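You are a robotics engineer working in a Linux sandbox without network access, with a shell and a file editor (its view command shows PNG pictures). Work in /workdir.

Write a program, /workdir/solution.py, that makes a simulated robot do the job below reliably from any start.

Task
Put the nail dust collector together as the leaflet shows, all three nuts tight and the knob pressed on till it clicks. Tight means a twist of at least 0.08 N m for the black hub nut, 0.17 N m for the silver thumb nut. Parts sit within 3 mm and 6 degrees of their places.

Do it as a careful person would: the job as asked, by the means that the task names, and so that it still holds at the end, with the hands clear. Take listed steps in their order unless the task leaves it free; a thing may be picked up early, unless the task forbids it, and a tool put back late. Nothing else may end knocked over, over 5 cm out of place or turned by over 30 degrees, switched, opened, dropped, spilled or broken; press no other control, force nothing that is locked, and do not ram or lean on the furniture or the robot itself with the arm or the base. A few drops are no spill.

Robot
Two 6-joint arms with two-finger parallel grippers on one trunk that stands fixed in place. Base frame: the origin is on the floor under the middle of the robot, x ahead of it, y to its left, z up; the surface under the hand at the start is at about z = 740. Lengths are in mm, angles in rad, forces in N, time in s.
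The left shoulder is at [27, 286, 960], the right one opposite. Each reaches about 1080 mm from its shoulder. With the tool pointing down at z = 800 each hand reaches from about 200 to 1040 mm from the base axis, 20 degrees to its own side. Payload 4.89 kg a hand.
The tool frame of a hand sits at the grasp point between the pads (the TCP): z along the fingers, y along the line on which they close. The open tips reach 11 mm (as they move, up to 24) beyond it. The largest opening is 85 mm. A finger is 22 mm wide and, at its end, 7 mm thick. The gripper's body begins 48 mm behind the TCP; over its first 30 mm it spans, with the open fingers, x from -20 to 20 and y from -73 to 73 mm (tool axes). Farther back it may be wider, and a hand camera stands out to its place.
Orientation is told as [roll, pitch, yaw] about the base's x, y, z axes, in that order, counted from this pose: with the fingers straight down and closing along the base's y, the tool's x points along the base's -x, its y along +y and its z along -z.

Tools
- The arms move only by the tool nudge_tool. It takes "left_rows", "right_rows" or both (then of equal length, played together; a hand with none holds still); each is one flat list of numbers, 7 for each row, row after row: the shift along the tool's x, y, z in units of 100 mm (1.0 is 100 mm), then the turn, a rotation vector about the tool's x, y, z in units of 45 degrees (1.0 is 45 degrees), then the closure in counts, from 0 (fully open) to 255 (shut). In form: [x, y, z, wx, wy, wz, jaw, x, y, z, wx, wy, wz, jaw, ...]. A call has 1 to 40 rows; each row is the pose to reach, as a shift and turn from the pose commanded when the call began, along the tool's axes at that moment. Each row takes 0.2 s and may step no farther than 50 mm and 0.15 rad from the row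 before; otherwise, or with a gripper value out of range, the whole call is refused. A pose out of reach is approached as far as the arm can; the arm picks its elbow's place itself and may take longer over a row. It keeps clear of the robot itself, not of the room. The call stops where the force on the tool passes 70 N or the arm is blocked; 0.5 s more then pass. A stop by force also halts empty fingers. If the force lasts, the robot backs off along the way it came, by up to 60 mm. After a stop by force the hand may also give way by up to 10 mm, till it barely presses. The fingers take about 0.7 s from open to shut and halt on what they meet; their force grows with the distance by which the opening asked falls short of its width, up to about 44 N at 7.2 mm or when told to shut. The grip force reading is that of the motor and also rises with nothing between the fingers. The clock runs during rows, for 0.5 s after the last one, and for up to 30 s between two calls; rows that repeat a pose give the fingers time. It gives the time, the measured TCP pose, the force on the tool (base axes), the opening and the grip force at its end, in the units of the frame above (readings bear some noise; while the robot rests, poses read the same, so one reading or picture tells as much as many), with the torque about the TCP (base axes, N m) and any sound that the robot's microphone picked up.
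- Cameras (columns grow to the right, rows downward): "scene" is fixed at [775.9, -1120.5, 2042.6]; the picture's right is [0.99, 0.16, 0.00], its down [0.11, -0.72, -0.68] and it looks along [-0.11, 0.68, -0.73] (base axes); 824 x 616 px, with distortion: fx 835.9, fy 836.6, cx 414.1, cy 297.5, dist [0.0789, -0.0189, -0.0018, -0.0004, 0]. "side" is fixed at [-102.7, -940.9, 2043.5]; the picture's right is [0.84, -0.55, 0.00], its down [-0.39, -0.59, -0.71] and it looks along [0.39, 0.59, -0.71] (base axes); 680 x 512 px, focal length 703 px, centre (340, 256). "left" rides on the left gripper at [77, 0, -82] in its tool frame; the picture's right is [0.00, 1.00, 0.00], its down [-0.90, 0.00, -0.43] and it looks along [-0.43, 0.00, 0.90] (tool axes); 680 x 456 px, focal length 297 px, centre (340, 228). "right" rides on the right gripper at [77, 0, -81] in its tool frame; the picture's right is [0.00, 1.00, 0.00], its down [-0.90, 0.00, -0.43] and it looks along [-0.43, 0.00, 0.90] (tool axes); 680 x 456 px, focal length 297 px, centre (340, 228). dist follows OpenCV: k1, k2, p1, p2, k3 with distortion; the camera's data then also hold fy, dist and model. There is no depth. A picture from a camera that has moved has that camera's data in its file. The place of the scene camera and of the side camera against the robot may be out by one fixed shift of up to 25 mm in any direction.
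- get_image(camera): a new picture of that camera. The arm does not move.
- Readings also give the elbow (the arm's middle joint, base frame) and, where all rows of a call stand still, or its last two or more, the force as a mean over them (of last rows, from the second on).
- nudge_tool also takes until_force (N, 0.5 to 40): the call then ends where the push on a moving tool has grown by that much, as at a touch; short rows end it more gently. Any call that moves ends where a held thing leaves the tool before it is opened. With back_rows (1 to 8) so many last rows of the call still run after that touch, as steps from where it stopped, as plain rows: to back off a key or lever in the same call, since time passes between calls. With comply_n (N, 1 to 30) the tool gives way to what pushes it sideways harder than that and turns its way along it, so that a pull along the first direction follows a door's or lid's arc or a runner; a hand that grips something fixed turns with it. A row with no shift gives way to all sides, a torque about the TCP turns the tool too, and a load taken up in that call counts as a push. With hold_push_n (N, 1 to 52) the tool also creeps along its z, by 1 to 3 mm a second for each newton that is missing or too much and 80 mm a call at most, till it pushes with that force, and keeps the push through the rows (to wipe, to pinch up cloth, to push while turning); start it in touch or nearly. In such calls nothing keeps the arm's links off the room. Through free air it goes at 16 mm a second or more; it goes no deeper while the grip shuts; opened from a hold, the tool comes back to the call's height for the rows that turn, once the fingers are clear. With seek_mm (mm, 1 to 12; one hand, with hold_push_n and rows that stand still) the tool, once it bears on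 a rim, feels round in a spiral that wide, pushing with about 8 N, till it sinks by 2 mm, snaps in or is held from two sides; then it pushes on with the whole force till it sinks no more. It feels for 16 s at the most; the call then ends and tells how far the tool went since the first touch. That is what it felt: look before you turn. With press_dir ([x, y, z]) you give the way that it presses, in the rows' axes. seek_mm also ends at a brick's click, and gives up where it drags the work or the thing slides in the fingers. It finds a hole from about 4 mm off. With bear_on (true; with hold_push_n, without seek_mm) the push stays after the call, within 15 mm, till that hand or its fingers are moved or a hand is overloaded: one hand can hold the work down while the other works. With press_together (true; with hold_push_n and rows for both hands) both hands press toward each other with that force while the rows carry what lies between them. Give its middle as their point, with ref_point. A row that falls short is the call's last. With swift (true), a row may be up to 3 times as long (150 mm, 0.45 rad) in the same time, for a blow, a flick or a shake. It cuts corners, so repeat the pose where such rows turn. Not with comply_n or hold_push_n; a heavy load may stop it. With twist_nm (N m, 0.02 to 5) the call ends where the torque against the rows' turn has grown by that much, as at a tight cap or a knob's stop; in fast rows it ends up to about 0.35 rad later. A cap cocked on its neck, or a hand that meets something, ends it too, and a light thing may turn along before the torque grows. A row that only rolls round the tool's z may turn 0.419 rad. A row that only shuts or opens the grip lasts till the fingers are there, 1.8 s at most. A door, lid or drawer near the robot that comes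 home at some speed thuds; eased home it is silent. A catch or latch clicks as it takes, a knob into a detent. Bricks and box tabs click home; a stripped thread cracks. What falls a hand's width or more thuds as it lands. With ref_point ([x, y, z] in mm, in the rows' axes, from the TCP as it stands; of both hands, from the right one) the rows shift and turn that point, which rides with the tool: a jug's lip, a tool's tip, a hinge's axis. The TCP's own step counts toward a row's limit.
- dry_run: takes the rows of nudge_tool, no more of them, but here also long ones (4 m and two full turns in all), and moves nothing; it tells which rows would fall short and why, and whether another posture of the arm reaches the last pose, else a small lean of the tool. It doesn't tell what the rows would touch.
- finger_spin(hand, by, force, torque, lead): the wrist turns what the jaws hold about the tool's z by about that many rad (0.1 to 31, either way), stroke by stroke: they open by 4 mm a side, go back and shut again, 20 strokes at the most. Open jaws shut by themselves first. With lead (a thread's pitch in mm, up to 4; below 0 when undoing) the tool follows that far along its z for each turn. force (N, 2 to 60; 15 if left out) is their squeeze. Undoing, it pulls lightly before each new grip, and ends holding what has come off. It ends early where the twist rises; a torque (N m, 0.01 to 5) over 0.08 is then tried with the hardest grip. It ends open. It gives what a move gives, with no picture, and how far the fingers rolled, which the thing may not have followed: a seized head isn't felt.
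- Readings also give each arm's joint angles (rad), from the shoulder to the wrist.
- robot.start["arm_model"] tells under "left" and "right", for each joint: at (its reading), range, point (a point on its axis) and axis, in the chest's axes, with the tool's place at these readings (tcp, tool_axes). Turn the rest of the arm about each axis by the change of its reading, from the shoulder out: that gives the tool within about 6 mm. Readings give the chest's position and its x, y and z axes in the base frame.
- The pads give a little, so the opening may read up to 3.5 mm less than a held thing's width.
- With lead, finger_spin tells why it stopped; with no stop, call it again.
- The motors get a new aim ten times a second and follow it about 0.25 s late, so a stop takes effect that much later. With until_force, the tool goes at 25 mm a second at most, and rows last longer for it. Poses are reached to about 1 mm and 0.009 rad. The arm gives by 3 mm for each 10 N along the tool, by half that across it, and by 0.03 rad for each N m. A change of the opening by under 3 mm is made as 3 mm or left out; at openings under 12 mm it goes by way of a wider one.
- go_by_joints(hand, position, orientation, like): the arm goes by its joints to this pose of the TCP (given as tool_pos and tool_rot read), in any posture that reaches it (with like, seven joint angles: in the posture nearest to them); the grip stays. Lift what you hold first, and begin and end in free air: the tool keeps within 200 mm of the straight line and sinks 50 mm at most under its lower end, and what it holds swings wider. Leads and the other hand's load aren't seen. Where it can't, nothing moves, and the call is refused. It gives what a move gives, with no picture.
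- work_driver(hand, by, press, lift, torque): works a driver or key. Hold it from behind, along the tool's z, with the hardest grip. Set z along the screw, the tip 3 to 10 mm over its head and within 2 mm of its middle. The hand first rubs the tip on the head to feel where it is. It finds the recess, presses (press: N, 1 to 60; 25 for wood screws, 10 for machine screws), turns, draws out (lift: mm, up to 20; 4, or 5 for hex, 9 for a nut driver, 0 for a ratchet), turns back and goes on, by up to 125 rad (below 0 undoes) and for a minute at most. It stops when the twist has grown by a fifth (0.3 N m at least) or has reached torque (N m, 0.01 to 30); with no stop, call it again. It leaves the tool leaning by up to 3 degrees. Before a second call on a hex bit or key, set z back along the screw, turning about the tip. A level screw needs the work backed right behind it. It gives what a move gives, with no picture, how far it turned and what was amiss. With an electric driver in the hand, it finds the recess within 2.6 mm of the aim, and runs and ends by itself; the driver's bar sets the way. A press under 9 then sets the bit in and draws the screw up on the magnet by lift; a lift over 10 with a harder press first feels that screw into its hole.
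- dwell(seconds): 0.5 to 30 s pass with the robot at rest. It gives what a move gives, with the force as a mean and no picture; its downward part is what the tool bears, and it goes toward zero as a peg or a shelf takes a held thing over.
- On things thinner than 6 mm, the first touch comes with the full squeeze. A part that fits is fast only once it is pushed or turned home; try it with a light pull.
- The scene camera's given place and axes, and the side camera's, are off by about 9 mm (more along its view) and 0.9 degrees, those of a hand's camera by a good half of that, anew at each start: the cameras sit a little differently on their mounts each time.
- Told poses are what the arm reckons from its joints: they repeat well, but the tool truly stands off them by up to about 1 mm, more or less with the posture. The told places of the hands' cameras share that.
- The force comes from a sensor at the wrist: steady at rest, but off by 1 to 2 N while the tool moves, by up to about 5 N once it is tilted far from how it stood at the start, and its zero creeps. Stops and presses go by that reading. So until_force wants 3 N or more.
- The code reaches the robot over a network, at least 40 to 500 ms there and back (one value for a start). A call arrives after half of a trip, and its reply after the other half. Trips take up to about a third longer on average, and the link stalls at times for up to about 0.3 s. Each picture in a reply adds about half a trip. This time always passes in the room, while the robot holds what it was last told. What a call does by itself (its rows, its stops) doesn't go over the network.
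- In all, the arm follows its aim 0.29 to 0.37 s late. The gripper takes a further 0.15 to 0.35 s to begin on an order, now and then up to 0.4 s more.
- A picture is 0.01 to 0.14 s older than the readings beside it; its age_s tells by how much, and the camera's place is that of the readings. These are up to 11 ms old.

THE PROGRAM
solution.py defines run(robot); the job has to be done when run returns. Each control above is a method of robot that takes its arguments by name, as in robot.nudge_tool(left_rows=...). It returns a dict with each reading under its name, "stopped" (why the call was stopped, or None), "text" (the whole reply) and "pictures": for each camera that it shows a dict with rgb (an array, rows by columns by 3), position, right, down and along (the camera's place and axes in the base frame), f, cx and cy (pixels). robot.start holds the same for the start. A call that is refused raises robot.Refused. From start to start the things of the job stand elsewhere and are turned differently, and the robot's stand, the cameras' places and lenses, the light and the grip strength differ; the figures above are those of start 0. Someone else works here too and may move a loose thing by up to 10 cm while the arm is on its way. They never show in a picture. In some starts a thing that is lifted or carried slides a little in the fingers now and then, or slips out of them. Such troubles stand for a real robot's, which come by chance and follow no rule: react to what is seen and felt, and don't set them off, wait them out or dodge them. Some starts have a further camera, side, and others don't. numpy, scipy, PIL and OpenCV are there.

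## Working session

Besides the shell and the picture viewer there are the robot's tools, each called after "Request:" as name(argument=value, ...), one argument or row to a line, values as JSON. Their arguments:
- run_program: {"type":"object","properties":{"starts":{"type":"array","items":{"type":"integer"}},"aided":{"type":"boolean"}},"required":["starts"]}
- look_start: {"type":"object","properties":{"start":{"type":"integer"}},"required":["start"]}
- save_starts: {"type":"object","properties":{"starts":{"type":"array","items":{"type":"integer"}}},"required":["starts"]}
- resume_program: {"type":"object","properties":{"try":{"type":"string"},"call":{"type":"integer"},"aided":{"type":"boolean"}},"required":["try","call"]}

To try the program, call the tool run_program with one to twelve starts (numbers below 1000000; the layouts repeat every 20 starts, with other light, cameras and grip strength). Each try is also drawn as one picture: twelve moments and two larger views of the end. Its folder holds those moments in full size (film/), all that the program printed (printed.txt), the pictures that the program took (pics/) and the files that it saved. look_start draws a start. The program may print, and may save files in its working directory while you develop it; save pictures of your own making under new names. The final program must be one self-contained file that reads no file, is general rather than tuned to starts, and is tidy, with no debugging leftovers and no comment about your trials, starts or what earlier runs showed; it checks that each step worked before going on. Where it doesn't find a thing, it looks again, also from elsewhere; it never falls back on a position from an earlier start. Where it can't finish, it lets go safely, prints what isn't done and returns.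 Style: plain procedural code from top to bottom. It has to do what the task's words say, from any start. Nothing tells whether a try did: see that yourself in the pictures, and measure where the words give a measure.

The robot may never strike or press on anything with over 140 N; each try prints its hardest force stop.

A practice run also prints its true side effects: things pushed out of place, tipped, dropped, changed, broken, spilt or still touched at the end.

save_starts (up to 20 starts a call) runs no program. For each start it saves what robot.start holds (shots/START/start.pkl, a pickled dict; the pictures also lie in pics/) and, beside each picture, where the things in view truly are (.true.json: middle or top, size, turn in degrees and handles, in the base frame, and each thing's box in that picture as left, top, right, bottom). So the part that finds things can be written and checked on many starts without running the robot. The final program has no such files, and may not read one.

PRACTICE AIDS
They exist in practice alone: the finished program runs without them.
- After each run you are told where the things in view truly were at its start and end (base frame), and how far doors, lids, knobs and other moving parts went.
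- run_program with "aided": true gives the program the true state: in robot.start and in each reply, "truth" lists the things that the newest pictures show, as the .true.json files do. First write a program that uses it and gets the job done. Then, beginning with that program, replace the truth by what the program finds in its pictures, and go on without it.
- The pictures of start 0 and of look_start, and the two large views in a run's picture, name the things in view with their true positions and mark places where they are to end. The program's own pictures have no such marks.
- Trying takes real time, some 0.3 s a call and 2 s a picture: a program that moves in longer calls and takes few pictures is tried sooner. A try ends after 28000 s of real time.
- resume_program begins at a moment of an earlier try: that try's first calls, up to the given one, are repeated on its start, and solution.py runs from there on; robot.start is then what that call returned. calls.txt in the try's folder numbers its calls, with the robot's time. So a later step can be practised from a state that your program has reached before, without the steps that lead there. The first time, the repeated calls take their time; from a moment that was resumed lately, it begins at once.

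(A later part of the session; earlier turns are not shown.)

```bash
cd /workdir && ls dev runs && wc -l dev/*.py && cat dev/build.sh && cat dev/a_core.py
```

```text
dev:
G.pkl
a_core.py
b_find.py
ba.py
ba2.py
build.sh
c_look.py
chk.py
d_handle.py
exp1.py
exp2.py
exp3.py
fing.py
geo.py
geo2.py
left0.pkl
lib0.py
m1.png
m2.png
m3.png
mont.py
o1.py
off.py
pl.sh
reach.py
sc0.png
sc10.png
summ.py
t1.py
t2.py
t3.py
t4.py
t5.py
t6.py
t7.py
t8.py
t9.py
x0.npy
z_log.py

runs:
002_start0
003_start0
005_start0
005_start2
005_start3
006_start0
006_start13
006_start14
006_start2
006_start3
006_start9
007_start20
007_start24
007_start25
007_start27
007_start28
007_start30
007_start31
007_start32
007_start35
007_start37
007_start38
007_start39
   556 dev/a_core.py
   139 dev/b_find.py
    14 dev/ba.py
    41 dev/ba2.py
   207 dev/c_look.py
    16 dev/chk.py
   466 dev/d_handle.py
    78 dev/exp1.py
   157 dev/exp2.py
    77 dev/exp3.py
    12 dev/fing.py
    86 dev/geo.py
    59 dev/geo2.py
    29 dev/lib0.py
    16 dev/mont.py
    12 dev/o1.py
    47 dev/off.py
    28 dev/reach.py
    12 dev/summ.py
    17 dev/t1.py
    21 dev/t2.py
     7 dev/t3.py
     2 dev/t4.py
    14 dev/t5.py
    24 dev/t6.py
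    38 dev/t7.py
    19 dev/t8.py
    17 dev/t9.py
    42 dev/z_log.py
  2253 total
#!/bin/bash
cd /workdir; cat dev/a_core.py dev/b_find.py dev/c_look.py dev/d_handle.py dev/z_log.py $@ > solution.py; python3 -c "import ast;ast.parse(open('solution.py').read())"; wc -l solution.py
"""Puts the nail dust collector together in the order of its leaflet.

Poses are 4 x 4 matrices in the base frame (mm).  A part's frame has its origin in the middle
of its underside; the housing's lies under the middle of the fan well, x along the two studs.
"""
from types import SimpleNamespace as Record

import cv2
import numpy as np
from scipy.optimize import least_squares
from scipy.spatial.transform import Rotation

UP = np.array([0.0, 0.0, 1.0])
TOOL_DOWN = np.diag([-1.0, 1.0, -1.0])
CAMERA_AXES = np.array([[0.0, -0.90283, -0.43], [1.0, 0.0, 0.0], [0.0, -0.43, 0.90283]])
CAMERA_PLACE = np.array([77.05, 0.0, -81.7])
OPEN = 86.0
SHUT = 0.0
REACH = 805.0
SWING = 2.2
CLEAR = 104.0

job = Record()
arms = {}


class Trouble(Exception):
    """A go at a step that went wrong."""


class HousingMoved(Trouble):
    def __str__(self):
        return "the housing is not where it was"


class Lost(Trouble):
    """A part that no picture shows."""


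# ---------------------------------------------------------------- poses

def pose(place=(0, 0, 0), axes=None):
    result = np.eye(4)
    result[:3, 3] = place
    if axes is not None:
        result[:3, :3] = axes
    return result


def turn(vector):
    return Rotation.from_rotvec(vector).as_matrix()


def turn_of(axes):
    return Rotation.from_matrix(axes[:3, :3]).as_rotvec()


def flat(place, yaw=0.0):
    return pose(place, turn(UP * yaw))


def inverse(frame):
    return pose(-frame[:3, 3] @ frame[:3, :3], frame[:3, :3].T)


def apply(frame, points):
    return np.asarray(points, float) @ frame[:3, :3].T + frame[:3, 3]


def shifted(frame, by):
    return pose(frame[:3, 3] + by, frame[:3, :3])


def at_height(frame, z):
    return shifted(frame, UP * (z - frame[2, 3]))


def wrap(angle, period=2 * np.pi):
    return (angle + period / 2) % period - period / 2


def yaw_of(frame):
    """Heading of a part or of a tool, taken from its y axis."""
    return np.arctan2(-frame[0, 1], frame[1, 1])


def tilt_of(frame):
    return np.arccos(min(1.0, frame[2, 2]))


def tool_axes(yaw, pitch=0.0):
    return turn(UP * yaw) @ turn([0, pitch, 0]) @ TOOL_DOWN


def leaning(axis):
    """The smallest turn that takes straight up to this axis."""
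    side = np.cross(UP, axis)
    size = np.linalg.norm(side)
    return turn((side / size if size > 1e-9 else np.array([1.0, 0, 0])) * np.arctan2(size, axis[2]))


# ---------------------------------------------------------------- the arms

def send(control, **arguments):
    """Makes a call and keeps its readings."""
    job.reply = getattr(job.robot, control)(**arguments)
    job.heard += str(job.reply.get("heard") or "")
    return job.reply


def reading(hand, name):
    return np.array(job.reply[f"{hand}_{name}"], float)


def told_pose(hand):
    return pose(reading(hand, "tool_pos"), Rotation.from_euler("xyz", reading(hand, "tool_rot")).as_matrix() @ TOOL_DOWN)


def tool_pose(hand):
    """The tool's pose, in the frame that this hand's camera measures in."""
    return shifted(told_pose(hand), arms[hand].bias)


def counts(gap):
    return float(np.clip(round((86.5 - gap) / 0.34), 0, 255)) if gap < OPEN else 0.0


def tip_depth(gap):
    """How far the finger tips reach beyond the TCP at this opening."""
    return np.sqrt(57.15 ** 2 - (gap / 2 - 5.8) ** 2) - 33.5


def between(start, goal, share):
    """A pose on the way; the heading never passes through the wrist's stop at half a turn."""
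    yaw0, yaw1 = yaw_of(start), yaw_of(goal)
    rest0, rest1 = turn(-UP * yaw0) @ start[:3, :3], turn(-UP * yaw1) @ goal[:3, :3]
    axes = turn(UP * (yaw0 + share * (yaw1 - yaw0))) @ turn(share * turn_of(rest1 @ rest0.T)) @ rest0
    return pose(start[:3, 3] + share * (goal[:3, 3] - start[:3, 3]), axes)


def leg(start, goal, step, angle_step):
    middle = between(start, goal, 0.5)
    angle = sum(np.linalg.norm(turn_of(inverse(a) @ b)) for a, b in ((start, middle), (middle, goal)))
    count = int(max(1, np.ceil(np.linalg.norm(goal[:3, 3] - start[:3, 3]) / step), np.ceil(angle / angle_step)))
    return [between(start, goal, (i + 1) / count) for i in range(count)]


def move(hand, *goals, gap=None, step=45.0, rest=0, **options):
    """Takes the tool through these poses.  Tells whether a touch that was asked for ended it."""
    arm = arms[hand]
    arm.gap = arm.gap if gap is None else gap
    poses = [arm.aim]
    for goal in goals:
        poses += leg(poses[-1], goal, step, 0.135)
    poses = poses[1:] + poses[-1:] * rest
    while poses:
        rows, start = [], arm.aim
        while poses and len(rows) < 40 * 7 and (not rows or np.linalg.norm(rows[-4:-1]) < 3.2):
            arm.aim, poses = poses[0], poses[1:]
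            change = inverse(start) @ arm.aim
            rows += [*(change[:3, 3] / 100), *(turn_of(change) / (np.pi / 4)), counts(arm.gap)]
        reply = send("nudge_tool", **{f"{hand}_rows": [round(float(x), 6) for x in rows]}, **options)
        if "as much as was asked" in (reply["stopped"] or ""):
            way = arm.aim[:3, 3] - start[:3, 3]
            arm.aim = shifted(arm.aim, way * (way @ (tool_pose(hand) - arm.aim)[:3, 3]) / max(way @ way, 1e-9))
            return True
        if reply["stopped"] or "out of reach" in reply["text"]:
            arm.aim = tool_pose(hand)
            raise Trouble(reply["stopped"] or "a pose is out of reach")
    return False


def lower(hand, z, force=6, step=5.0):
    """Goes straight down to this height, or to a touch.  Tells whether it touched."""
    return move(hand, at_height(arms[hand].aim, z), step=step, until_force=force)


def travel(hand, goal, gap=None, step=45.0):
    """Goes to a pose in free air, no lower than either end, and comes to rest there."""
    arm = arms[hand]
    rise = goal[2, 3] - arm.aim[2, 3]
    move(hand, *[at_height(arm.aim, goal[2, 3])] * int(rise > 20), goal, gap=gap, step=step, rest=1)
    arm.aim = shifted(arm.aim, 0.3 * (tool_pose(hand) - arm.aim)[:3, 3])


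def set_gap(hand, gap):
    move(hand, arms[hand].aim, gap=gap)
    return float(reading(hand, "finger_gap"))


def stretch(hand, tool):
    """How far the arm's two long links must reach for this pose of the tool."""
    arm = arms[hand]
    wrist = tool[:3, 3] - 242 * tool[:3, 2] - arm.shoulder
    bearing = np.arctan2(wrist[1], wrist[0]) + arm.side * np.arcsin(min(1, 134 / np.hypot(*wrist[:2])))
    across = np.array([-np.sin(bearing), np.cos(bearing), 0])
    link = np.cross(tool[:3, 2], across)
    return np.linalg.norm(wrist + arm.side * 134 * across - 100 * link / np.linalg.norm(link))


def reaches(hand, place):
    return stretch(hand, pose([*place[:2], job.table + CLEAR + 35], TOOL_DOWN)) < REACH


def park(hand):
    travel(hand, pose([450, 520 * arms[hand].side, job.table + 210], TOOL_DOWN))
    arms[hand].parked = True


def call_on(hand):
    """Gets the other arm out of the way of this one."""
    for other in arms:
        if other != hand and not arms[other].parked:
            park(other)
    arms[hand].parked = False


# ---------------------------------------------------------------- pictures

def make_view(hand, shot, gap):
    left, _, right = np.linalg.svd(np.array([shot["right"], shot["down"], shot["along"]], float).T)
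    rgb = np.asarray(shot["rgb"], np.float32)
    smooth = cv2.GaussianBlur(rgb, (0, 0), 0.7)
    view = Record(hand=hand, told=pose(shot["position"], left @ right), rgb=smooth, gap=gap, focal=shot["f"],
                  centre=np.array([shot["cx"], shot["cy"]]) - 0.5, fields={})
    view.covered = cover(view, [apply(view_tool(view), hull) for hull in gripper_hulls(gap)])
    return view


def look(hand):
    shot = job.robot.get_image(camera=hand)["pictures"][hand]
    return make_view(hand, shot, float(reading(hand, "finger_gap")))


def view_camera(view):
    return view.told @ arms[view.hand].mount


def view_tool(view):
    return view.told @ inverse(pose(arms[view.hand].camera_place, CAMERA_AXES))


def project(view, points):
    local = apply(inverse(view_camera(view)), points)
    return local[..., :2] / np.maximum(local[..., 2:], 1.0) * view.focal + view.centre


def box_corners(x0, x1, y0, y1, z0, z1):
    return np.array([(x, y, z) for x in (x0, x1) for y in (y0, y1) for z in (z0, z1)], float)


def gripper_hulls(gap):
    """Convex pieces of the gripper in the tool frame."""
    half, tip = gap / 2, tip_depth(gap)
    finger = [box_corners(-11, 11, half, half + 7.5, tip - 38, tip),
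              box_corners(-8, 8, half, half + 14, tip - 45, tip - 6),
              np.vstack([box_corners(-15, 15, half - 1, half + 33, tip - 56, tip - 40), box_corners(-20, 20, 5, 66, -75, -62)])]
    return finger + [hull * [1, -1, 1] for hull in finger] + [box_corners(-20, 20, -35, 35, -75, -48)]


def cover(view, hulls, margin=3):
    """The part of the picture that these convex bodies hide."""
    mask = np.zeros(view.rgb.shape[:2], np.uint8)
    for hull in hulls:
        outline = np.clip(project(view, hull), -5000, 5000).astype(np.int32)
        cv2.fillConvexPoly(mask, cv2.convexHull(outline), 1)
    return cv2.dilate(mask, np.ones((2 * margin + 1,) * 2, np.uint8)) > 0


def in_sight(view, pixels, covered=None):
    covered = view.covered if covered is None else covered
    limit = np.array(covered.shape[::-1]) - 4
    inside = ((pixels > 3) & (pixels < limit)).all(-1)
    index = np.clip(pixels + 0.5, 0, limit).astype(int)
    return inside & ~covered[index[..., 1], index[..., 0]]


def sample(image, pixels):
    pixels = pixels.astype(np.float32)
    return cv2.remap(image, pixels[..., 0], pixels[..., 1], cv2.INTER_LINEAR, borderMode=cv2.BORDER_REPLICATE)


# ---------------------------------------------------------------- edge models
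# An edge sample is a point, a tangent (anticlockwise from above) and a shade:
# 1 where the inside is the brighter side, -1 where it is the darker, 0 where that varies.

def line(a, b, spacing, shade=0, trim=2.0):
    a, b = np.array(a, float), np.array(b, float)
    length = np.linalg.norm(b - a)
    along = np.linspace(trim, length - trim, max(2, int(length / spacing)))[:, None]
    return np.c_[a + along * (b - a) / length, np.tile([*((b - a) / length), shade], (len(along), 1))]


def rectangle(x0, x1, y0, y1, z, spacing, shade=0, trim=3.0):
    corners = [(x0, y0, z), (x1, y0, z), (x1, y1, z), (x0, y1, z)]
    return np.vstack([line(corners[i - 1], corners[i], spacing, shade, trim) for i in range(4)])


def square(half, z, spacing, shade=0):
    return rectangle(-half, half, -half, half, z, spacing, shade)


def circle(radius, z, count, shade=0, x=0.0, y=0.0):
    angle = np.arange(count) * 2 * np.pi / count
    zero = np.zeros(count)
    return np.c_[x + radius * np.cos(angle), y + radius * np.sin(angle), zero + z, -np.sin(angle), np.cos(angle), zero, zero + shade]


def flanks(radius, z0, z1, eye, spacing, shade=0, x=0.0, y=0.0):
    """The two lines at which an upright cylinder turns away from the eye."""
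    bearing = np.arctan2(eye[1] - y, eye[0] - x)
    distance = np.hypot(eye[0] - x, eye[1] - y)
    if distance < 1.5 * radius:
        return np.zeros((0, 7))
    spread = np.arccos(radius / distance)
    a, b = [(x + radius * np.cos(t), y + radius * np.sin(t)) for t in (bearing + spread, bearing - spread)]
    return np.vstack([line((*a, z0), (*a, z1), spacing, shade, 1.0), line((*b, z1), (*b, z0), spacing, shade, 1.0)])


def faces_eye(edges, eye):
    towards = eye - edges[:, :3]
    return towards[:, 0] * edges[:, 4] - towards[:, 1] * edges[:, 3] > 0


def near(edges, eye):
    return edges[faces_eye(edges, eye)]


def far(edges, eye):
    return edges[~faces_eye(edges, eye)]


def unhidden(edges, eye, boxes):
    """Drops the samples that lie behind one of the boxes."""
    ray = eye - edges[:, :3]
    ray[np.abs(ray) < 1e-9] = 1e-9
    keep = np.ones(len(edges), bool)
    for box in boxes:
        low, high = (np.array(box[0::2]) + 0.5 - edges[:, :3]) / ray, (np.array(box[1::2]) - 0.5 - edges[:, :3]) / ray
        keep &= np.maximum(low, high).min(1) < np.maximum(np.minimum(low, high).max(1), 0)
    return edges[keep]


def behind_disc(edges, eye, radius, z):
    share = (z - edges[:, 2]) / (eye[2] - edges[:, 2])
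    crossing = edges[:, :2] + share[:, None] * (eye[:2] - edges[:, :2])
    return (share > 1e-6) & (share < 1) & (np.hypot(*crossing.T) < radius)


RIM = 53.0
OUTLINE = (-94.3, 94.3, -125.5, 71.1)
WELL = 60.5
WELL_FLOOR = 8.0
RECESS = (-85.3, 36.8, -118.5, -77.1)
RECESS_FLOOR = 47.0
STUD_X = 78.7
STUD_TOP = 88.0
STEM = (66.5, -98.0)
STEM_TOP = 63.0
WALLS = [(OUTLINE[0], -WELL, -70, OUTLINE[3], 0, RIM), (WELL, OUTLINE[1], -70, OUTLINE[3], 0, RIM),
         (*OUTLINE[:2], WELL, OUTLINE[3], 0, RIM), (*OUTLINE[:2], RECESS[3], -WELL, 0, RIM)]
BODY = WALLS + [(*OUTLINE[:3], -WELL, 0, RIM), (*OUTLINE, 0, 13), (STEM[0] - 5, STEM[0] + 5, STEM[1] - 5, STEM[1] + 5, 0, STEM_TOP),
                *[(x - 6, x + 6, -6, 6, 0, STUD_TOP) for x in (-STUD_X, STUD_X)]]
BULK = {"motor": (-20, 20, -20, 20, 0, 22), "fan": (-50, 50, -50, 50, 0, 36), "filter": (-93, 93, -68, 68, 40, 74),
        "grille": (-93, 93, -68, 68, 40, 77), "knob": (52, 81, -112, -84, RIM, 73), "pad": (-86, 38, -119, -76, 40, 81)}


def fitted_bulk():
    return [BULK[name] for name in job.fitted if name in BULK]


def housing_edges(eye):
    edges = [rectangle(*OUTLINE, RIM, 7, 1, 5), square(WELL, RIM, 7, -1), rectangle(*RECESS, RIM, 7, -1)]
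    if "motor" not in job.fitted:
        edges += [far(square(26.2, 13, 4, -1), eye), near(square(26.2, 8.5, 4, -1), eye),
                  near(square(20.8, 13, 4, 1), eye), far(square(20.8, 8.3, 4, 1), eye)]
    for x in (-STUD_X, STUD_X):
        covered = "filter" in job.fitted
        edges.append(flanks(3, 77, STUD_TOP - 1, eye, 1, 0, x) if covered else flanks(3, RIM + 1, 76, eye, 3, -1, x))
    return unhidden(np.vstack(edges), eye, WALLS + fitted_bulk())


def assembly_edges(eye):
    """The housing with whatever covers it."""
    for name, model, z in (("grille", grille_edges, 74), ("filter", filter_edges, RIM)):
        if name in job.fitted:
            return np.vstack([housing_edges(eye), model(eye - UP * z) + [0, 0, z, 0, 0, 0, 0]])
    return housing_edges(eye)


def motor_edges(eye):
    return np.vstack([square(19.85, 13.8, 2.5), near(square(20, 0.3, 4), eye), flanks(3, 15, 40, eye, 2)])


def fan_edges(eye):
    return np.vstack([circle(14.5, 16, 36), circle(3.15, 16, 20, -1)])


def nut_edges(eye, radius, height, shade):
    """A knurled head with a hole, on a narrower collar."""
    top = circle(radius - 0.9, height, 40)
    lower, collar = circle(radius - 0.2, 4.2, 30, shade * np.sign(eye[2] - 4.2)), circle(8.0, 0, 24, shade * np.sign(eye[2]))
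    sides = [flanks(radius - 0.2, 4, height - 1, eye, 1.5, shade)]
    if eye[2] > height:
        collar = near(collar, eye)
        rim = circle(radius - 0.3, height - 0.6, 40, shade)
        edges = [near(top, eye), far(rim, eye), circle(3.15, height, 20, -1), near(lower, eye),
                 collar[~behind_disc(collar, eye, radius + 0.3, 4.2)]]
    elif eye[2] < 0:
        edges = [near(top, eye), circle(3.15, 0, 20, 1), collar, lower[~behind_disc(lower, eye, 8.4, 0)]]
    else:
        edges = [near(top, eye), near(lower, eye), near(collar, eye)]
    return np.vstack(edges + sides)


def hub_nut_edges(eye):
    return nut_edges(eye, 11.0, 13.0, -1)


def thumb_nut_edges(eye):
    return nut_edges(eye, 12.4, 14.0, 0)


def knob_edges(eye):
    top, bottom = circle(12.1, 17, 40), circle(13.1, 0.2, 40)
    rim = circle(12.8, 16.5, 40)
    if eye[2] > 17:
        return np.vstack([near(top, eye), far(rim, eye), near(bottom, eye), flanks(13.2, 0, 16, eye, 1.5)])
    return np.vstack([near(top, eye), bottom if eye[2] < 0 else near(bottom, eye), flanks(13.2, 0, 16, eye, 1.5)])


def filter_edges(eye):
    return np.vstack([far(rectangle(-92, 92, -67, 67, 20, 5, -1), eye), near(rectangle(-92, 92, -67, 67, 0, 7, -1), eye),
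                      near(rectangle(-92, 92, -67, 67, 20, 7), eye),
                      rectangle(6, 64.7, -61, 61, 20, 6), rectangle(-64.7, -6, -61, 61, 20, 6),
                      circle(3.7, 20, 16, -1, -STUD_X), circle(3.7, 20, 16, -1, STUD_X)])


def grille_edges(eye):
    return np.vstack([rectangle(-92, 92, -67, 67, 2.5, 4), rectangle(-5, 5, -18, 18, 18, 3, 0, 1.5),
                      circle(3.7, 2.5, 16, 0, -STUD_X), circle(3.7, 2.5, 16, 0, STUD_X)])


PAD_ROUND = 8.0


def pad_edges(eye):
    """The black base, and the outline of the cushion, whose edges are rounded."""
    cushion = rectangle(-59.5 + PAD_ROUND, 59.5 - PAD_ROUND, -19.5 + PAD_ROUND, 19.5 - PAD_ROUND, 33 - PAD_ROUND, 3, 0, 1.0)
    cushion = far(cushion, eye)
    normal = np.cross(cushion[:, 3:6], eye - cushion[:, :3])
    cushion[:, :3] += PAD_ROUND * normal / np.linalg.norm(normal, axis=1)[:, None]
    return np.vstack([cushion, near(rectangle(-58.8, 58.8, -18.7, 18.7, 0.5, 4, -1), eye)])


# ---------------------------------------------------------------- fitting models to pictures

def seen_edges(model, frame, view, hide=None):
    """The model's samples in sight: base-frame points, pixels, outward normals and shades."""
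    edges = model(apply(inverse(frame), view_camera(view)[:3, 3]))
    points = apply(frame, edges[:, :3])
    pixels = project(view, points)
    tangent = project(view, apply(frame, edges[:, :3] + 0.1 * edges[:, 3:6])) - pixels
    normals = np.c_[-tangent[:, 1], tangent[:, 0]] / (np.linalg.norm(tangent, axis=1)[:, None] + 1e-12)
    keep = in_sight(view, pixels, None if hide is None else view.covered | hide)
    return points[keep], pixels[keep], normals[keep], edges[keep, 6]


def find_edges(view, pixels, normals, shades, span):
    """Offset along its normal, and contrast, of the best edge near each pixel."""
    offsets = np.arange(-span - 1, span + 1.01, 0.5)
    across = pixels[:, None] + offsets[None, :, None] * normals[:, None]
    along = np.c_[normals[:, 1], -normals[:, 0]][:, None]
    profile = sum(sample(view.rgb, across + k * along) for k in (-1, 0, 1)) / 3
    change = profile[:, 2:] - profile[:, :-2]
    contrast = np.linalg.norm(change, axis=2) * (change.sum(2) * shades[:, None] <= 0)
    before, middle, after = contrast[:, :-2], contrast[:, 1:-1], contrast[:, 2:]
    merit = np.sqrt(middle) * ((middle >= before) & (middle > after)) * np.exp(-0.7 * (offsets[2:-2] / span) ** 2)
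    pick = np.arange(len(pixels)), merit.argmax(1)
    fraction = 0.25 * (before[pick] - after[pick]) / np.minimum(before[pick] - 2 * middle[pick] + after[pick], -1e-6)
    return offsets[2:-2][pick[1]] + np.clip(fraction, -0.5, 0.5), middle[pick] * (merit[pick] > 0)


def fit(model, guess, views, loose, spans=(4, 3, 2, 1.5, 1.5), hide=None, mount=False):
    """Moves a model onto the edges in the views.

    loose: how far the guess may be out along x, y, z (mm) and about them (rad).  With mount, the
    camera's seat on its hand is solved for as well.  Gives the pose and the share of edges found.
    """
    arm = arms[views[0].hand]
    frame, support = guess.copy(), 0.0
    stiffness = 1 / np.r_[loose, [8.0] * 3, [0.02] * 3][:12 if mount else 6]
    for span in spans:
        slopes, offsets, weights = [], [], []
        for view in views:
            points, pixels, normals, shades = seen_edges(model, frame, view, hide)
            if len(points) < 4:
                continue
            offset, contrast = find_edges(view, pixels, normals, shades, span)
            camera = view_camera(view)
            local = apply(inverse(camera), points)
            slope = np.c_[normals, -np.sum(normals * local[:, :2], 1) / local[:, 2]] * view.focal / local[:, 2:]
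            outer = slope @ camera[:3, :3].T
            slopes.append(np.c_[outer, np.cross(points - frame[:3, 3], outer), -slope, np.cross(slope, local)][:, :len(stiffness)])
            offsets.append(offset)
            weights.append(np.clip((contrast - 2.5) / 8, 0, 1))
        if sum(map(len, offsets)) < 12:
            return guess.copy(), 0.0
        slopes, offsets, weights = np.vstack(slopes), np.concatenate(offsets), np.concatenate(weights)
        drift = np.r_[frame[:3, 3] - guess[:3, 3], turn_of(frame[:3, :3] @ guess[:3, :3].T), arm.mount[:3, 3], turn_of(arm.mount)]
        change = np.zeros(len(stiffness))
        for scale in (span / 2, span / 3, span / 4, span / 4):
            robust = weights / (1 + ((offsets - slopes @ change) / scale) ** 2)
            change = np.linalg.solve(slopes.T @ (slopes * robust[:, None]) + np.diag(stiffness ** 2),
                                     slopes.T @ (robust * offsets) - stiffness ** 2 * drift[:len(stiffness)])
        frame = pose(frame[:3, 3] + change[:3], turn(change[3:6]) @ frame[:3, :3])
        if mount:
            arm.mount = arm.mount @ pose(change[6:9], turn(change[9:]))
        support = float(np.mean((np.abs(offsets - slopes @ change) < 0.9) * np.minimum(1, 3 * weights)))
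    return frame, support


def edge_field(view, blur):
    """For each pixel, the direction of the edge there as a doubled angle; short where the edge is faint."""
    if blur not in view.fields:
        dx, dy = (cv2.Sobel(view.rgb, cv2.CV_32F, *order) / 8 for order in ((1, 0), (0, 1)))
        xx, yy, xy = (dx * dx).sum(2), (dy * dy).sum(2), (dx * dy).sum(2)
        field = np.dstack([xx - yy, 2 * xy]) / (xx + yy + 5.0 ** 2)[..., None] * ~view.covered[..., None]
        view.fields[blur] = cv2.GaussianBlur(field.astype(np.float32), (0, 0), blur)
    return view.fields[blur]


def patch(reach, step):
    """Level shifts that cover a disc."""
    ticks = np.arange(-(reach // step), reach // step + 1) * step
    return np.array([(x, y, 0.0) for x in ticks for y in ticks if np.hypot(x, y) <= reach])


def slide(model, guesses, views, shifts, blur=1.0, hide=None):
    """Tries the model at each guess with each shift.  Gives the pose that matches best, and its score."""
    best, best_score = guesses[0], 0.0
    for frame in guesses:
        total, count = np.zeros(len(shifts)), 0
        for view in views:
            points, _, normals, _ = seen_edges(model, frame, view, hide)
            if len(points):
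                to_camera = inverse(view_camera(view))
                local = apply(to_camera, points).astype(np.float32) + (shifts @ to_camera[:3, :3].T).astype(np.float32)[:, None]
                pixels = local[..., :2] * (np.float32(view.focal) / local[..., 2:]) + view.centre.astype(np.float32)
                doubled = np.c_[normals[:, 0] ** 2 - normals[:, 1] ** 2, 2 * normals[:, 0] * normals[:, 1]]
                total += sample(edge_field(view, blur), pixels).reshape(len(shifts), -1) @ doubled.ravel().astype(np.float32)
                count += len(points)
        score = total / (count + 20)
        if score.max() > best_score:
            best, best_score = shifted(frame, shifts[score.argmax()]), score.max()
    return best, best_score
```

```bash
cd /workdir && cat dev/b_find.py dev/c_look.py
```

```text
# ---------------------------------------------------------------- the parts
# colour: log(red / green), log(blue / green), their spread, and the range of log brightness against the table.
# size: radius of the whole part; face: height of what shows that colour, and its share of that circle.
# period: the turn after which the part looks the same, 0 for a round one.
# width, top, depth: what the fingers take, how high that reaches, and how far down they go on it.

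def define(name, edges, colour, size, face, period, width=0.0, top=0.0, depth=0.0):
    return Record(name=name, edges=edges, colour=colour, size=size, face=face, period=period, width=width, top=top, depth=depth)


BOARD_TOP = 8.0
WOOD = (0.2, -0.33, 0.08, -0.9, 2.0)
BOARD = (-0.15, 0.13, 0.07, -0.8, 2.0)
HOUSING = define("housing", assembly_edges, (0.0, 0.0, 0.06, -0.2, 2.0), 135.0, (RIM, 0.75), 2 * np.pi)
MOTOR = define("motor", motor_edges, (0.0, 0.02, 0.06, -0.4, 2.0), 29.0, (14.0, 0.75), np.pi / 2, 40.0, 14.0, 9.0)
FAN = define("fan", fan_edges, (-0.85, -0.07, 0.3, -1.0, 2.0), 53.0, (14.0, 0.65), 0.0, 30.0, 16.0, 5.0)
HUB_NUT = define("hub nut", hub_nut_edges, (0.0, 0.0, 0.12, -9.0, -0.5), 12.0, (12.0, 0.8), 0.0, 22.0, 13.0, 8.0)
FILTER = define("filter", filter_edges, (0.0, 0.02, 0.07, -1.2, 0.0), 114.0, (20.0, 0.5), np.pi, 12.0, 20.0, 9.0)
GRILLE = define("grille", grille_edges, (0.18, -0.58, 0.09, -0.8, 2.0), 114.0, (3.0, 0.25), np.pi, 11.0, 18.0, 10.0)
THUMB_NUT = define("thumb nut", thumb_nut_edges, (0.04, -0.04, 0.085, -1.2, 2.0), 13.5, (13.0, 0.8), 0.0, 24.6, 14.0, 9.0)
KNOB = define("knob", knob_edges, (0.72, 0.33, 0.2, -1.6, 2.0), 15.0, (15.0, 0.9), 0.0, 26.0, 17.0, 11.0)
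PAD = define("pad", pad_edges, (0.2, 0.04, 0.07, -0.5, 2.0), 63.0, (28.0, 0.45), np.pi, 39.0, 33.0, 12.0)

LEVEL = (5, 5, 3, 1e-3, 1e-3, 0.1)
FREE = (4, 4, 4, 0.3, 0.3, 0.3)
GRID = 2.0
AREA = np.dstack(np.meshgrid(np.arange(360, 980, GRID), np.arange(-560, 600, GRID), indexing="ij"))


# ---------------------------------------------------------------- finding things

def likeness(view, colour):
    """For each pixel, from 0 to 1, how well it matches a colour.  The table's wood gives the white balance."""
    red, blue, spread, darkest, brightest = colour
    arm, logs = arms[view.hand], np.log(view.rgb + 4)
    if arm.balance is None:
        shown = logs[~view.covered]
        warmth = shown[:, 0] - shown[:, 2]
        arm.balance = np.median(shown[warmth > np.percentile(warmth, 80) - 0.15], 0) - [WOOD[0], 0, WOOD[1]]
    levels = logs - (arm.balance + [red, 0, blue]).astype(np.float32)
    # A channel near white may be clipped, and truly brighter than it reads.
    levels = np.minimum(levels + 0.012 * np.clip(view.rgb - 238, 0, 10), levels.max(2, keepdims=True))
    green = levels[..., 1]
    match = np.exp(-((levels[..., 0] - green) ** 2 + (levels[..., 2] - green) ** 2) / (2 * spread ** 2))
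    return match * np.clip(np.minimum(green - darkest, brightest - green) / 0.2 + 0.5, 0, 1)


def bareness(view):
    """For each pixel, how well it matches the bare table or a bare parts board."""
    return np.maximum(likeness(view, WOOD), likeness(view, BOARD))


def level_pixels(view, z):
    return project(view, np.dstack([AREA, np.full(AREA.shape[:2], z)]))


def disc_mean(values, seen, outer, inner=0.0):
    """The mean of what is seen in a disc or ring round each grid point; less where little of it is seen."""
    ticks = np.arange(-(outer // GRID), outer // GRID + 1) * GRID
    radius = np.hypot(ticks[:, None], ticks)
    kernel = ((radius <= outer) & (radius >= inner)).astype(np.float32)
    total, count = (cv2.filter2D(x.astype(np.float32), -1, kernel, borderType=cv2.BORDER_CONSTANT) for x in (values * seen, seen))
    return total / np.maximum(count, 0.7 * kernel.sum())


def blobs(part, view, floor, wanted):
    """The places on this level, among the wanted ones, where the part's colour stands out most."""
    pixels = level_pixels(view, floor + part.face[0])
    seen, like = in_sight(view, pixels), likeness(view, part.colour)
    if part is HOUSING and "filter" in job.fitted:
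        like = 1 - bareness(view)
    like, ring = sample(like, pixels), (part.size + 13, part.size + 4)
    score = wanted * (disc_mean(like, seen, 0.88 * part.size) - disc_mean(like, seen, *ring)) / part.face[1]
    if floor < job.table + BOARD_TOP and part.size < 30:
        score *= np.clip(0.4 + 1.5 * disc_mean(sample(bareness(view), pixels), seen, *ring), 0, 1)
    found = []
    while len(found) < (2 if part.size > 50 else 4) and score.max() > 0.25:
        place = AREA[np.unravel_index(score.argmax(), score.shape)]
        found.append((np.array([*place, floor]), min(1.0, score.max())))
        score[np.linalg.norm(AREA - place, axis=2) < 1.2 * part.size] = 0
    return found


def middle_of(part, frame):
    return apply(frame, (0, (OUTLINE[2] + OUTLINE[3]) / 2 if part is HOUSING else 0, part.top / 2))


def spun(frame, angles, about):
    return [frame @ pose(about) @ flat((0, 0, 0), angle) @ pose(-about) for angle in angles]


def match_upright(part, place, view, reach):
    """The upright pose near this place that suits the picture best, and the share of its edges found."""
    middle = middle_of(part, np.eye(4)) * [1, 1, 0]
    step = 4.0 if part.size > 100 else 2.0
    angles = np.arange(0, part.period, 1.3 * step / part.size) if part.period else [0.0]
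    frame, _ = slide(part.edges, spun(pose(place - middle), angles, middle), [view], patch(reach, step), step / 2)
    angles = np.arange(-2, 3) * 0.4 * step / part.size if part.period else [0.0]
    frame, _ = slide(part.edges, spun(frame, angles, middle), [view], patch(step, step / 3))
    return fit(part.edges, frame, [view], LEVEL)


def apart(place, other):
    return np.linalg.norm(np.asarray(place)[..., :2] - np.asarray(other)[:2], axis=-1)


def sightings(part, view, wanted, floors):
    """Poses at which this picture may show the part, each with its merit."""
    found = []
    for floor in floors:
        on_housing = floor < job.table + BOARD_TOP or apart(AREA, middle_of(HOUSING, job.housing)) < 135
        for place, colour in blobs(part, view, floor, wanted & on_housing):
            frame, support = match_upright(part, place, view, 4 + part.size * (0.5 if part is GRILLE else 0.25))
            found.append((frame, colour * support))
    return found


def leanings(tilts):
    """Turns that tip a part by each of these angles, to all sides."""
    sides = [max(1, int(15 * np.sin(tilt) + 3 * (0 < tilt < 3))) for tilt in tilts]
    return [turn(tilt * np.array([np.cos(a), np.sin(a), 0]))
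            for tilt, count in zip(tilts, sides) for a in np.arange(count) * 2 * np.pi / count]


def match_any(part, guess, views):
    """The pose, at any lean, that suits pictures from several sides best, and the share of its edges found."""
    small = part.size < 30
    middle = middle_of(part, guess)
    tilts = np.radians([0, 22, 45, 68, 90, 180] if small else [0, 8, 16, 25])
    headings = yaw_of(guess) + (np.array([-4, 0, 4]) / part.size if part.period else np.zeros(1))
    step = 1.7 if small else 2.5
    shifts = np.vstack([patch(4 * step, step) + UP * step * k for k in range(-4, 5)])
    tries = [slide(part.edges, [pose(middle, lean @ turn(UP * yaw)) @ pose((0, 0, -part.top / 2)) for yaw in headings], views, shifts, step)
             for lean in leanings(tilts)]
    tries.sort(key=lambda item: -item[1])
    fits = [fit(part.edges, frame, views, FREE, (4, 3, 3, 2, 2, 1.5, 1.5)) for frame, _ in tries[:6]]
    return max(fits, key=lambda item: item[1])


# ---------------------------------------------------------------- looking about

VIEWPOINTS = [("left", 600, 330), ("right", 600, -150), ("right", 640, -290), ("left", 640, 190), ("right", 480, -20), ("left", 520, 450)]
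HOUSING_FLOORS = np.array([22.0, 38.0, 53.0, 70.0, 85.0])
EVERYWHERE = np.ones(AREA.shape[:2], bool)


def vantage(hand, point, height, yaw, pitch):
    """The pose, this high over the table, from which the camera looks at a point, as nearly as the arm can."""
    axes, z = tool_axes(yaw, pitch), job.table + height
    camera, along = axes @ CAMERA_PLACE, axes @ CAMERA_AXES[:, 2]
    return within_reach(hand, pose(point - camera + along * (z + camera[2] - point[2]) / along[2], axes))


def within_reach(hand, tool):
    inward = (arms[hand].shoulder - tool[:3, 3]) * [1, 1, 0]
    while stretch(hand, tool) > REACH:
        tool = shifted(tool, 3 * inward / np.linalg.norm(inward))
    return tool


def look_from(hand, tool):
    travel(hand, tool, gap=OPEN)
    return look(hand)


def look_down_on(hand, place):
    """Two pictures between which only the wrist turns: they fix a place against the wrist's own axis."""
    yaws = sorted((-1.0, 1.0), key=lambda yaw: abs(yaw - yaw_of(arms[hand].aim)))
    return [look_from(hand, within_reach(hand, pose([*place[:2], job.table + CLEAR + 12], tool_axes(yaw)))) for yaw in yaws]


def survey(hand, x, y):
    call_on(hand)
    job.surveys[hand, x, y] = look_from(hand, pose([x, y, job.table + 260], tool_axes(0, 0.15)))
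    return job.surveys[hand, x, y]


def find_housing():
    for viewpoint in VIEWPOINTS:
        view = survey(*viewpoint)
        for frame, merit in sightings(HOUSING, view, EVERYWHERE, [job.table]):
            if merit > 0.55:
                job.housing = at_height(frame, job.table)
                return
    raise Trouble("the housing was not found")


def follow_housing(views, hide=None):
    """Measures the housing anew near where it was.  Tells whether it is still there."""
    frame, _ = slide(assembly_edges, spun(job.housing, (-0.02, 0, 0.02), np.zeros(3)), views, patch(6, 1.0), hide=hide)
    frame, support = fit(assembly_edges, frame, views, LEVEL, hide=hide)
    trace("housing", frame, support)
    if support < 0.55:
        return False
    if "filter" in job.fitted:
        frame, s = fit(housing_edges, frame, views, (1, 1, 1, 1e-3, 1e-3, 0.01), (2, 1.5, 1.5), hide)
        trace("housing alone", frame, s)
    job.housing = flat([*frame[:2, 3], job.table], yaw_of(frame))
    return True


def calibrate(hand):
    """Finds how the hand's camera really sits, from four pictures of the bare housing.  Gives the table's height."""
    call_on(hand)
    arm, middle = arms[hand], middle_of(HOUSING, job.housing) + UP * RIM
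    views, slopes, offsets = [], [np.diag([0.05] * 3 + [0.3] * 3)], [np.zeros(6)]
    for yaw, pitch, height in ((1.9, 0.1, 150), (0.5, -0.45, 160), (-0.2, 0.2, 140), (-1.3, 0.1, 150)):
        views.append(look_from(hand, vantage(hand, middle, height, -arm.side * yaw, pitch)))
        tool = told_pose(hand)
        slopes.append(np.c_[tool[:3, :3], np.eye(3)])
        offsets.append(views[-1].told[:3, 3] - apply(tool, CAMERA_PLACE))
    errors = np.linalg.lstsq(np.vstack(slopes), np.concatenate(offsets), rcond=None)[0]
    arm.aim = shifted(arm.aim, errors[3:] - arm.bias)
    arm.camera_place, arm.bias, arm.mount = CAMERA_PLACE + errors[:3], errors[3:], np.eye(4)

    corners, seen = box_corners(*OUTLINE, 13, RIM), []
    for view in views:
        frame, _ = slide(housing_edges, spun(job.housing, np.arange(-2, 3) * 0.02, np.zeros(3)), [view], patch(28, 2.0))
        frame, _ = fit(housing_edges, frame, [view], (8, 8, 8, 0.02, 0.02, 0.03), (8, 6, 5, 4, 3, 2, 1.5))
        seen.append(project(view, apply(frame, corners)))

    def misses(x):
        arm.mount = pose(x[:3], turn(x[3:6]))
        points = apply(job.housing @ flat([x[6], x[7], 0], x[8]), corners)
        return np.r_[np.ravel([project(view, points) - pixels for view, pixels in zip(views, seen)]), x[:3] / 8, x[3:6] / 0.02]

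    x = least_squares(misses, np.zeros(9), loss="soft_l1").x
    arm.mount = pose(x[:3], turn(x[3:6]))
    frame, support = fit(housing_edges, job.housing @ flat([x[6], x[7], 0], x[8]), views, LEVEL, mount=True)
    trace("calibrated " + hand, frame, support)
    if support < 0.8:
        arm.mount = np.eye(4)
        return None
    job.housing = flat([*frame[:2, 3], job.table], yaw_of(frame))
    return frame[2, 3]


def prepare():
    """Finds the housing and sets both cameras right."""
    find_housing()
    for viewpoint in VIEWPOINTS[:2]:
        if viewpoint not in job.surveys:
            survey(*viewpoint)
    heights = {}
    for hand in ["left", "right"] * 3:
        if heights.get(hand) is None:
            heights[hand] = calibrate(hand)
            if heights[hand] is None:
                find_housing()
    if None in heights.values():
        raise Trouble("the cameras could not be set by the housing")
    job.table = float(np.mean(list(heights.values())))
    job.housing = at_height(job.housing, job.table)


def still_loose():
    """The grid points that no fitted nut stands on."""
    wanted = EVERYWHERE.copy()
    for seat in job.taken:
        if seat.part is THUMB_NUT:
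            wanted &= apart(AREA, apply(job.housing, seat.place)) > 18
    return wanted


def examine(hand, part, place, dropped):
    """Looks closely for the part round this place.  Gives its pose and the pictures, or None."""
    call_on(hand)
    views = [look_from(hand, vantage(hand, np.array([*place[:2], job.table + 20]), 160, 0, -0.1))]
    floors = [job.table + BOARD_TOP / 2]
    if dropped and apart(place, middle_of(HOUSING, job.housing)) < 190:
        floors += list(job.table + HOUSING_FLOORS)
    found = sightings(part, views[0], still_loose() & (apart(AREA, place) < 140), floors)
    for floor in floors if dropped else []:
        frame, support = match_upright(part, np.array([*place[:2], floor]), views[0], 36)
        found.append((frame, 0.7 * support * support))
    for f, m in found: trace("sighting", f, m)
    guess, merit = max(found, key=lambda item: item[1] - 0.001 * apart(item[0][:3, 3], place), default=(None, 0))
    if merit < 0.15 or not reaches(hand, guess[:3, 3]):
        return None
    views += look_down_on(hand, guess[:3, 3])
    frame, support = match_any(part, guess, views)
    trace("three views", frame, support)
    if support < 0.7 or tilt_of(frame) > slack(part):
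        for yaw in sorted((-1.2, 1.2), key=lambda yaw: abs(yaw - yaw_of(arms[hand].aim))):
            views.append(look_from(hand, vantage(hand, middle_of(part, frame), CLEAR + 18, yaw, -0.3)))
        frame, support = match_any(part, guess, views)
        trace("five views", frame, support)
    if support < 0.56:
        return None
    if tilt_of(frame) < slack(part):
        frame, s = fit(part.edges, flat(frame[:3, 3], yaw_of(frame)), views[1:3], (3, 3, 1, 1e-3, 1e-3, 0.05), (2, 1.5, 1.5))
        trace("level", frame, s)
        for floor in (job.table, job.table + BOARD_TOP):
            if abs(frame[2, 3] - floor) < 3:
                frame = at_height(frame, floor)
        frame = flat(frame[:3, 3], yaw_of(frame))
    return frame, views


def slack(part):
    """The lean under which a part counts as standing upright."""
    return 0.03 if part.size > 100 else 0.06 if part.period else 0.13


def hand_for(place, seats):
    """The hand for a part at this place: one that also reaches a seat of it, if there is one."""
    hands = sorted(arms, key=lambda hand: (not reaches(hand, place), not reachable(hand, seats), apart(place, arms[hand].shoulder)))
    return hands[0]


def reachable(hand, seats):
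    """The seats that this hand reaches, the farthest first."""
    places = {id(seat): apply(job.housing, seat.place) for seat in seats}
    return sorted((seat for seat in seats if reaches(hand, places[id(seat)])), key=lambda seat: -places[id(seat)][0])


def find(part, seats):
    """Gives the hand that is to take the part, the part's pose, and close pictures of it."""
    if job.left_at is not None:
        hand = hand_for(job.left_at, seats)
        found = examine(hand, part, job.left_at, True)
        if found:
            return (hand, *found)
    for viewpoint in [None] + 2 * sorted(VIEWPOINTS, key=lambda point: (point[0] == "left") != (part.size > 100)):
        wanted, floors = still_loose(), [job.table + BOARD_TOP / 2]
        if viewpoint is None:
            views = list(job.surveys.values())
            for place in job.emptied:
                wanted &= apart(AREA, place) > 20
        else:
            views = [survey(*viewpoint)]
            floors += [] if job.left_at is None else list(job.table + HOUSING_FLOORS)
        guesses = sorted((item for view in views for item in sightings(part, view, wanted, floors)), key=lambda item: -item[1])
        tried = []
        for guess, merit in guesses:
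            place = guess[:3, 3]
            trace("guess", guess, merit)
            if merit > 0.22 and len(tried) < 2 and all(apart(place, other) > 30 for other in tried):
                tried.append(place)
                hand = hand_for(place, seats)
                found = examine(hand, part, place, place[2] > job.table + 15)
                if found:
                    return (hand, *found)
    raise Lost(f"the {part.name} was not found")
```

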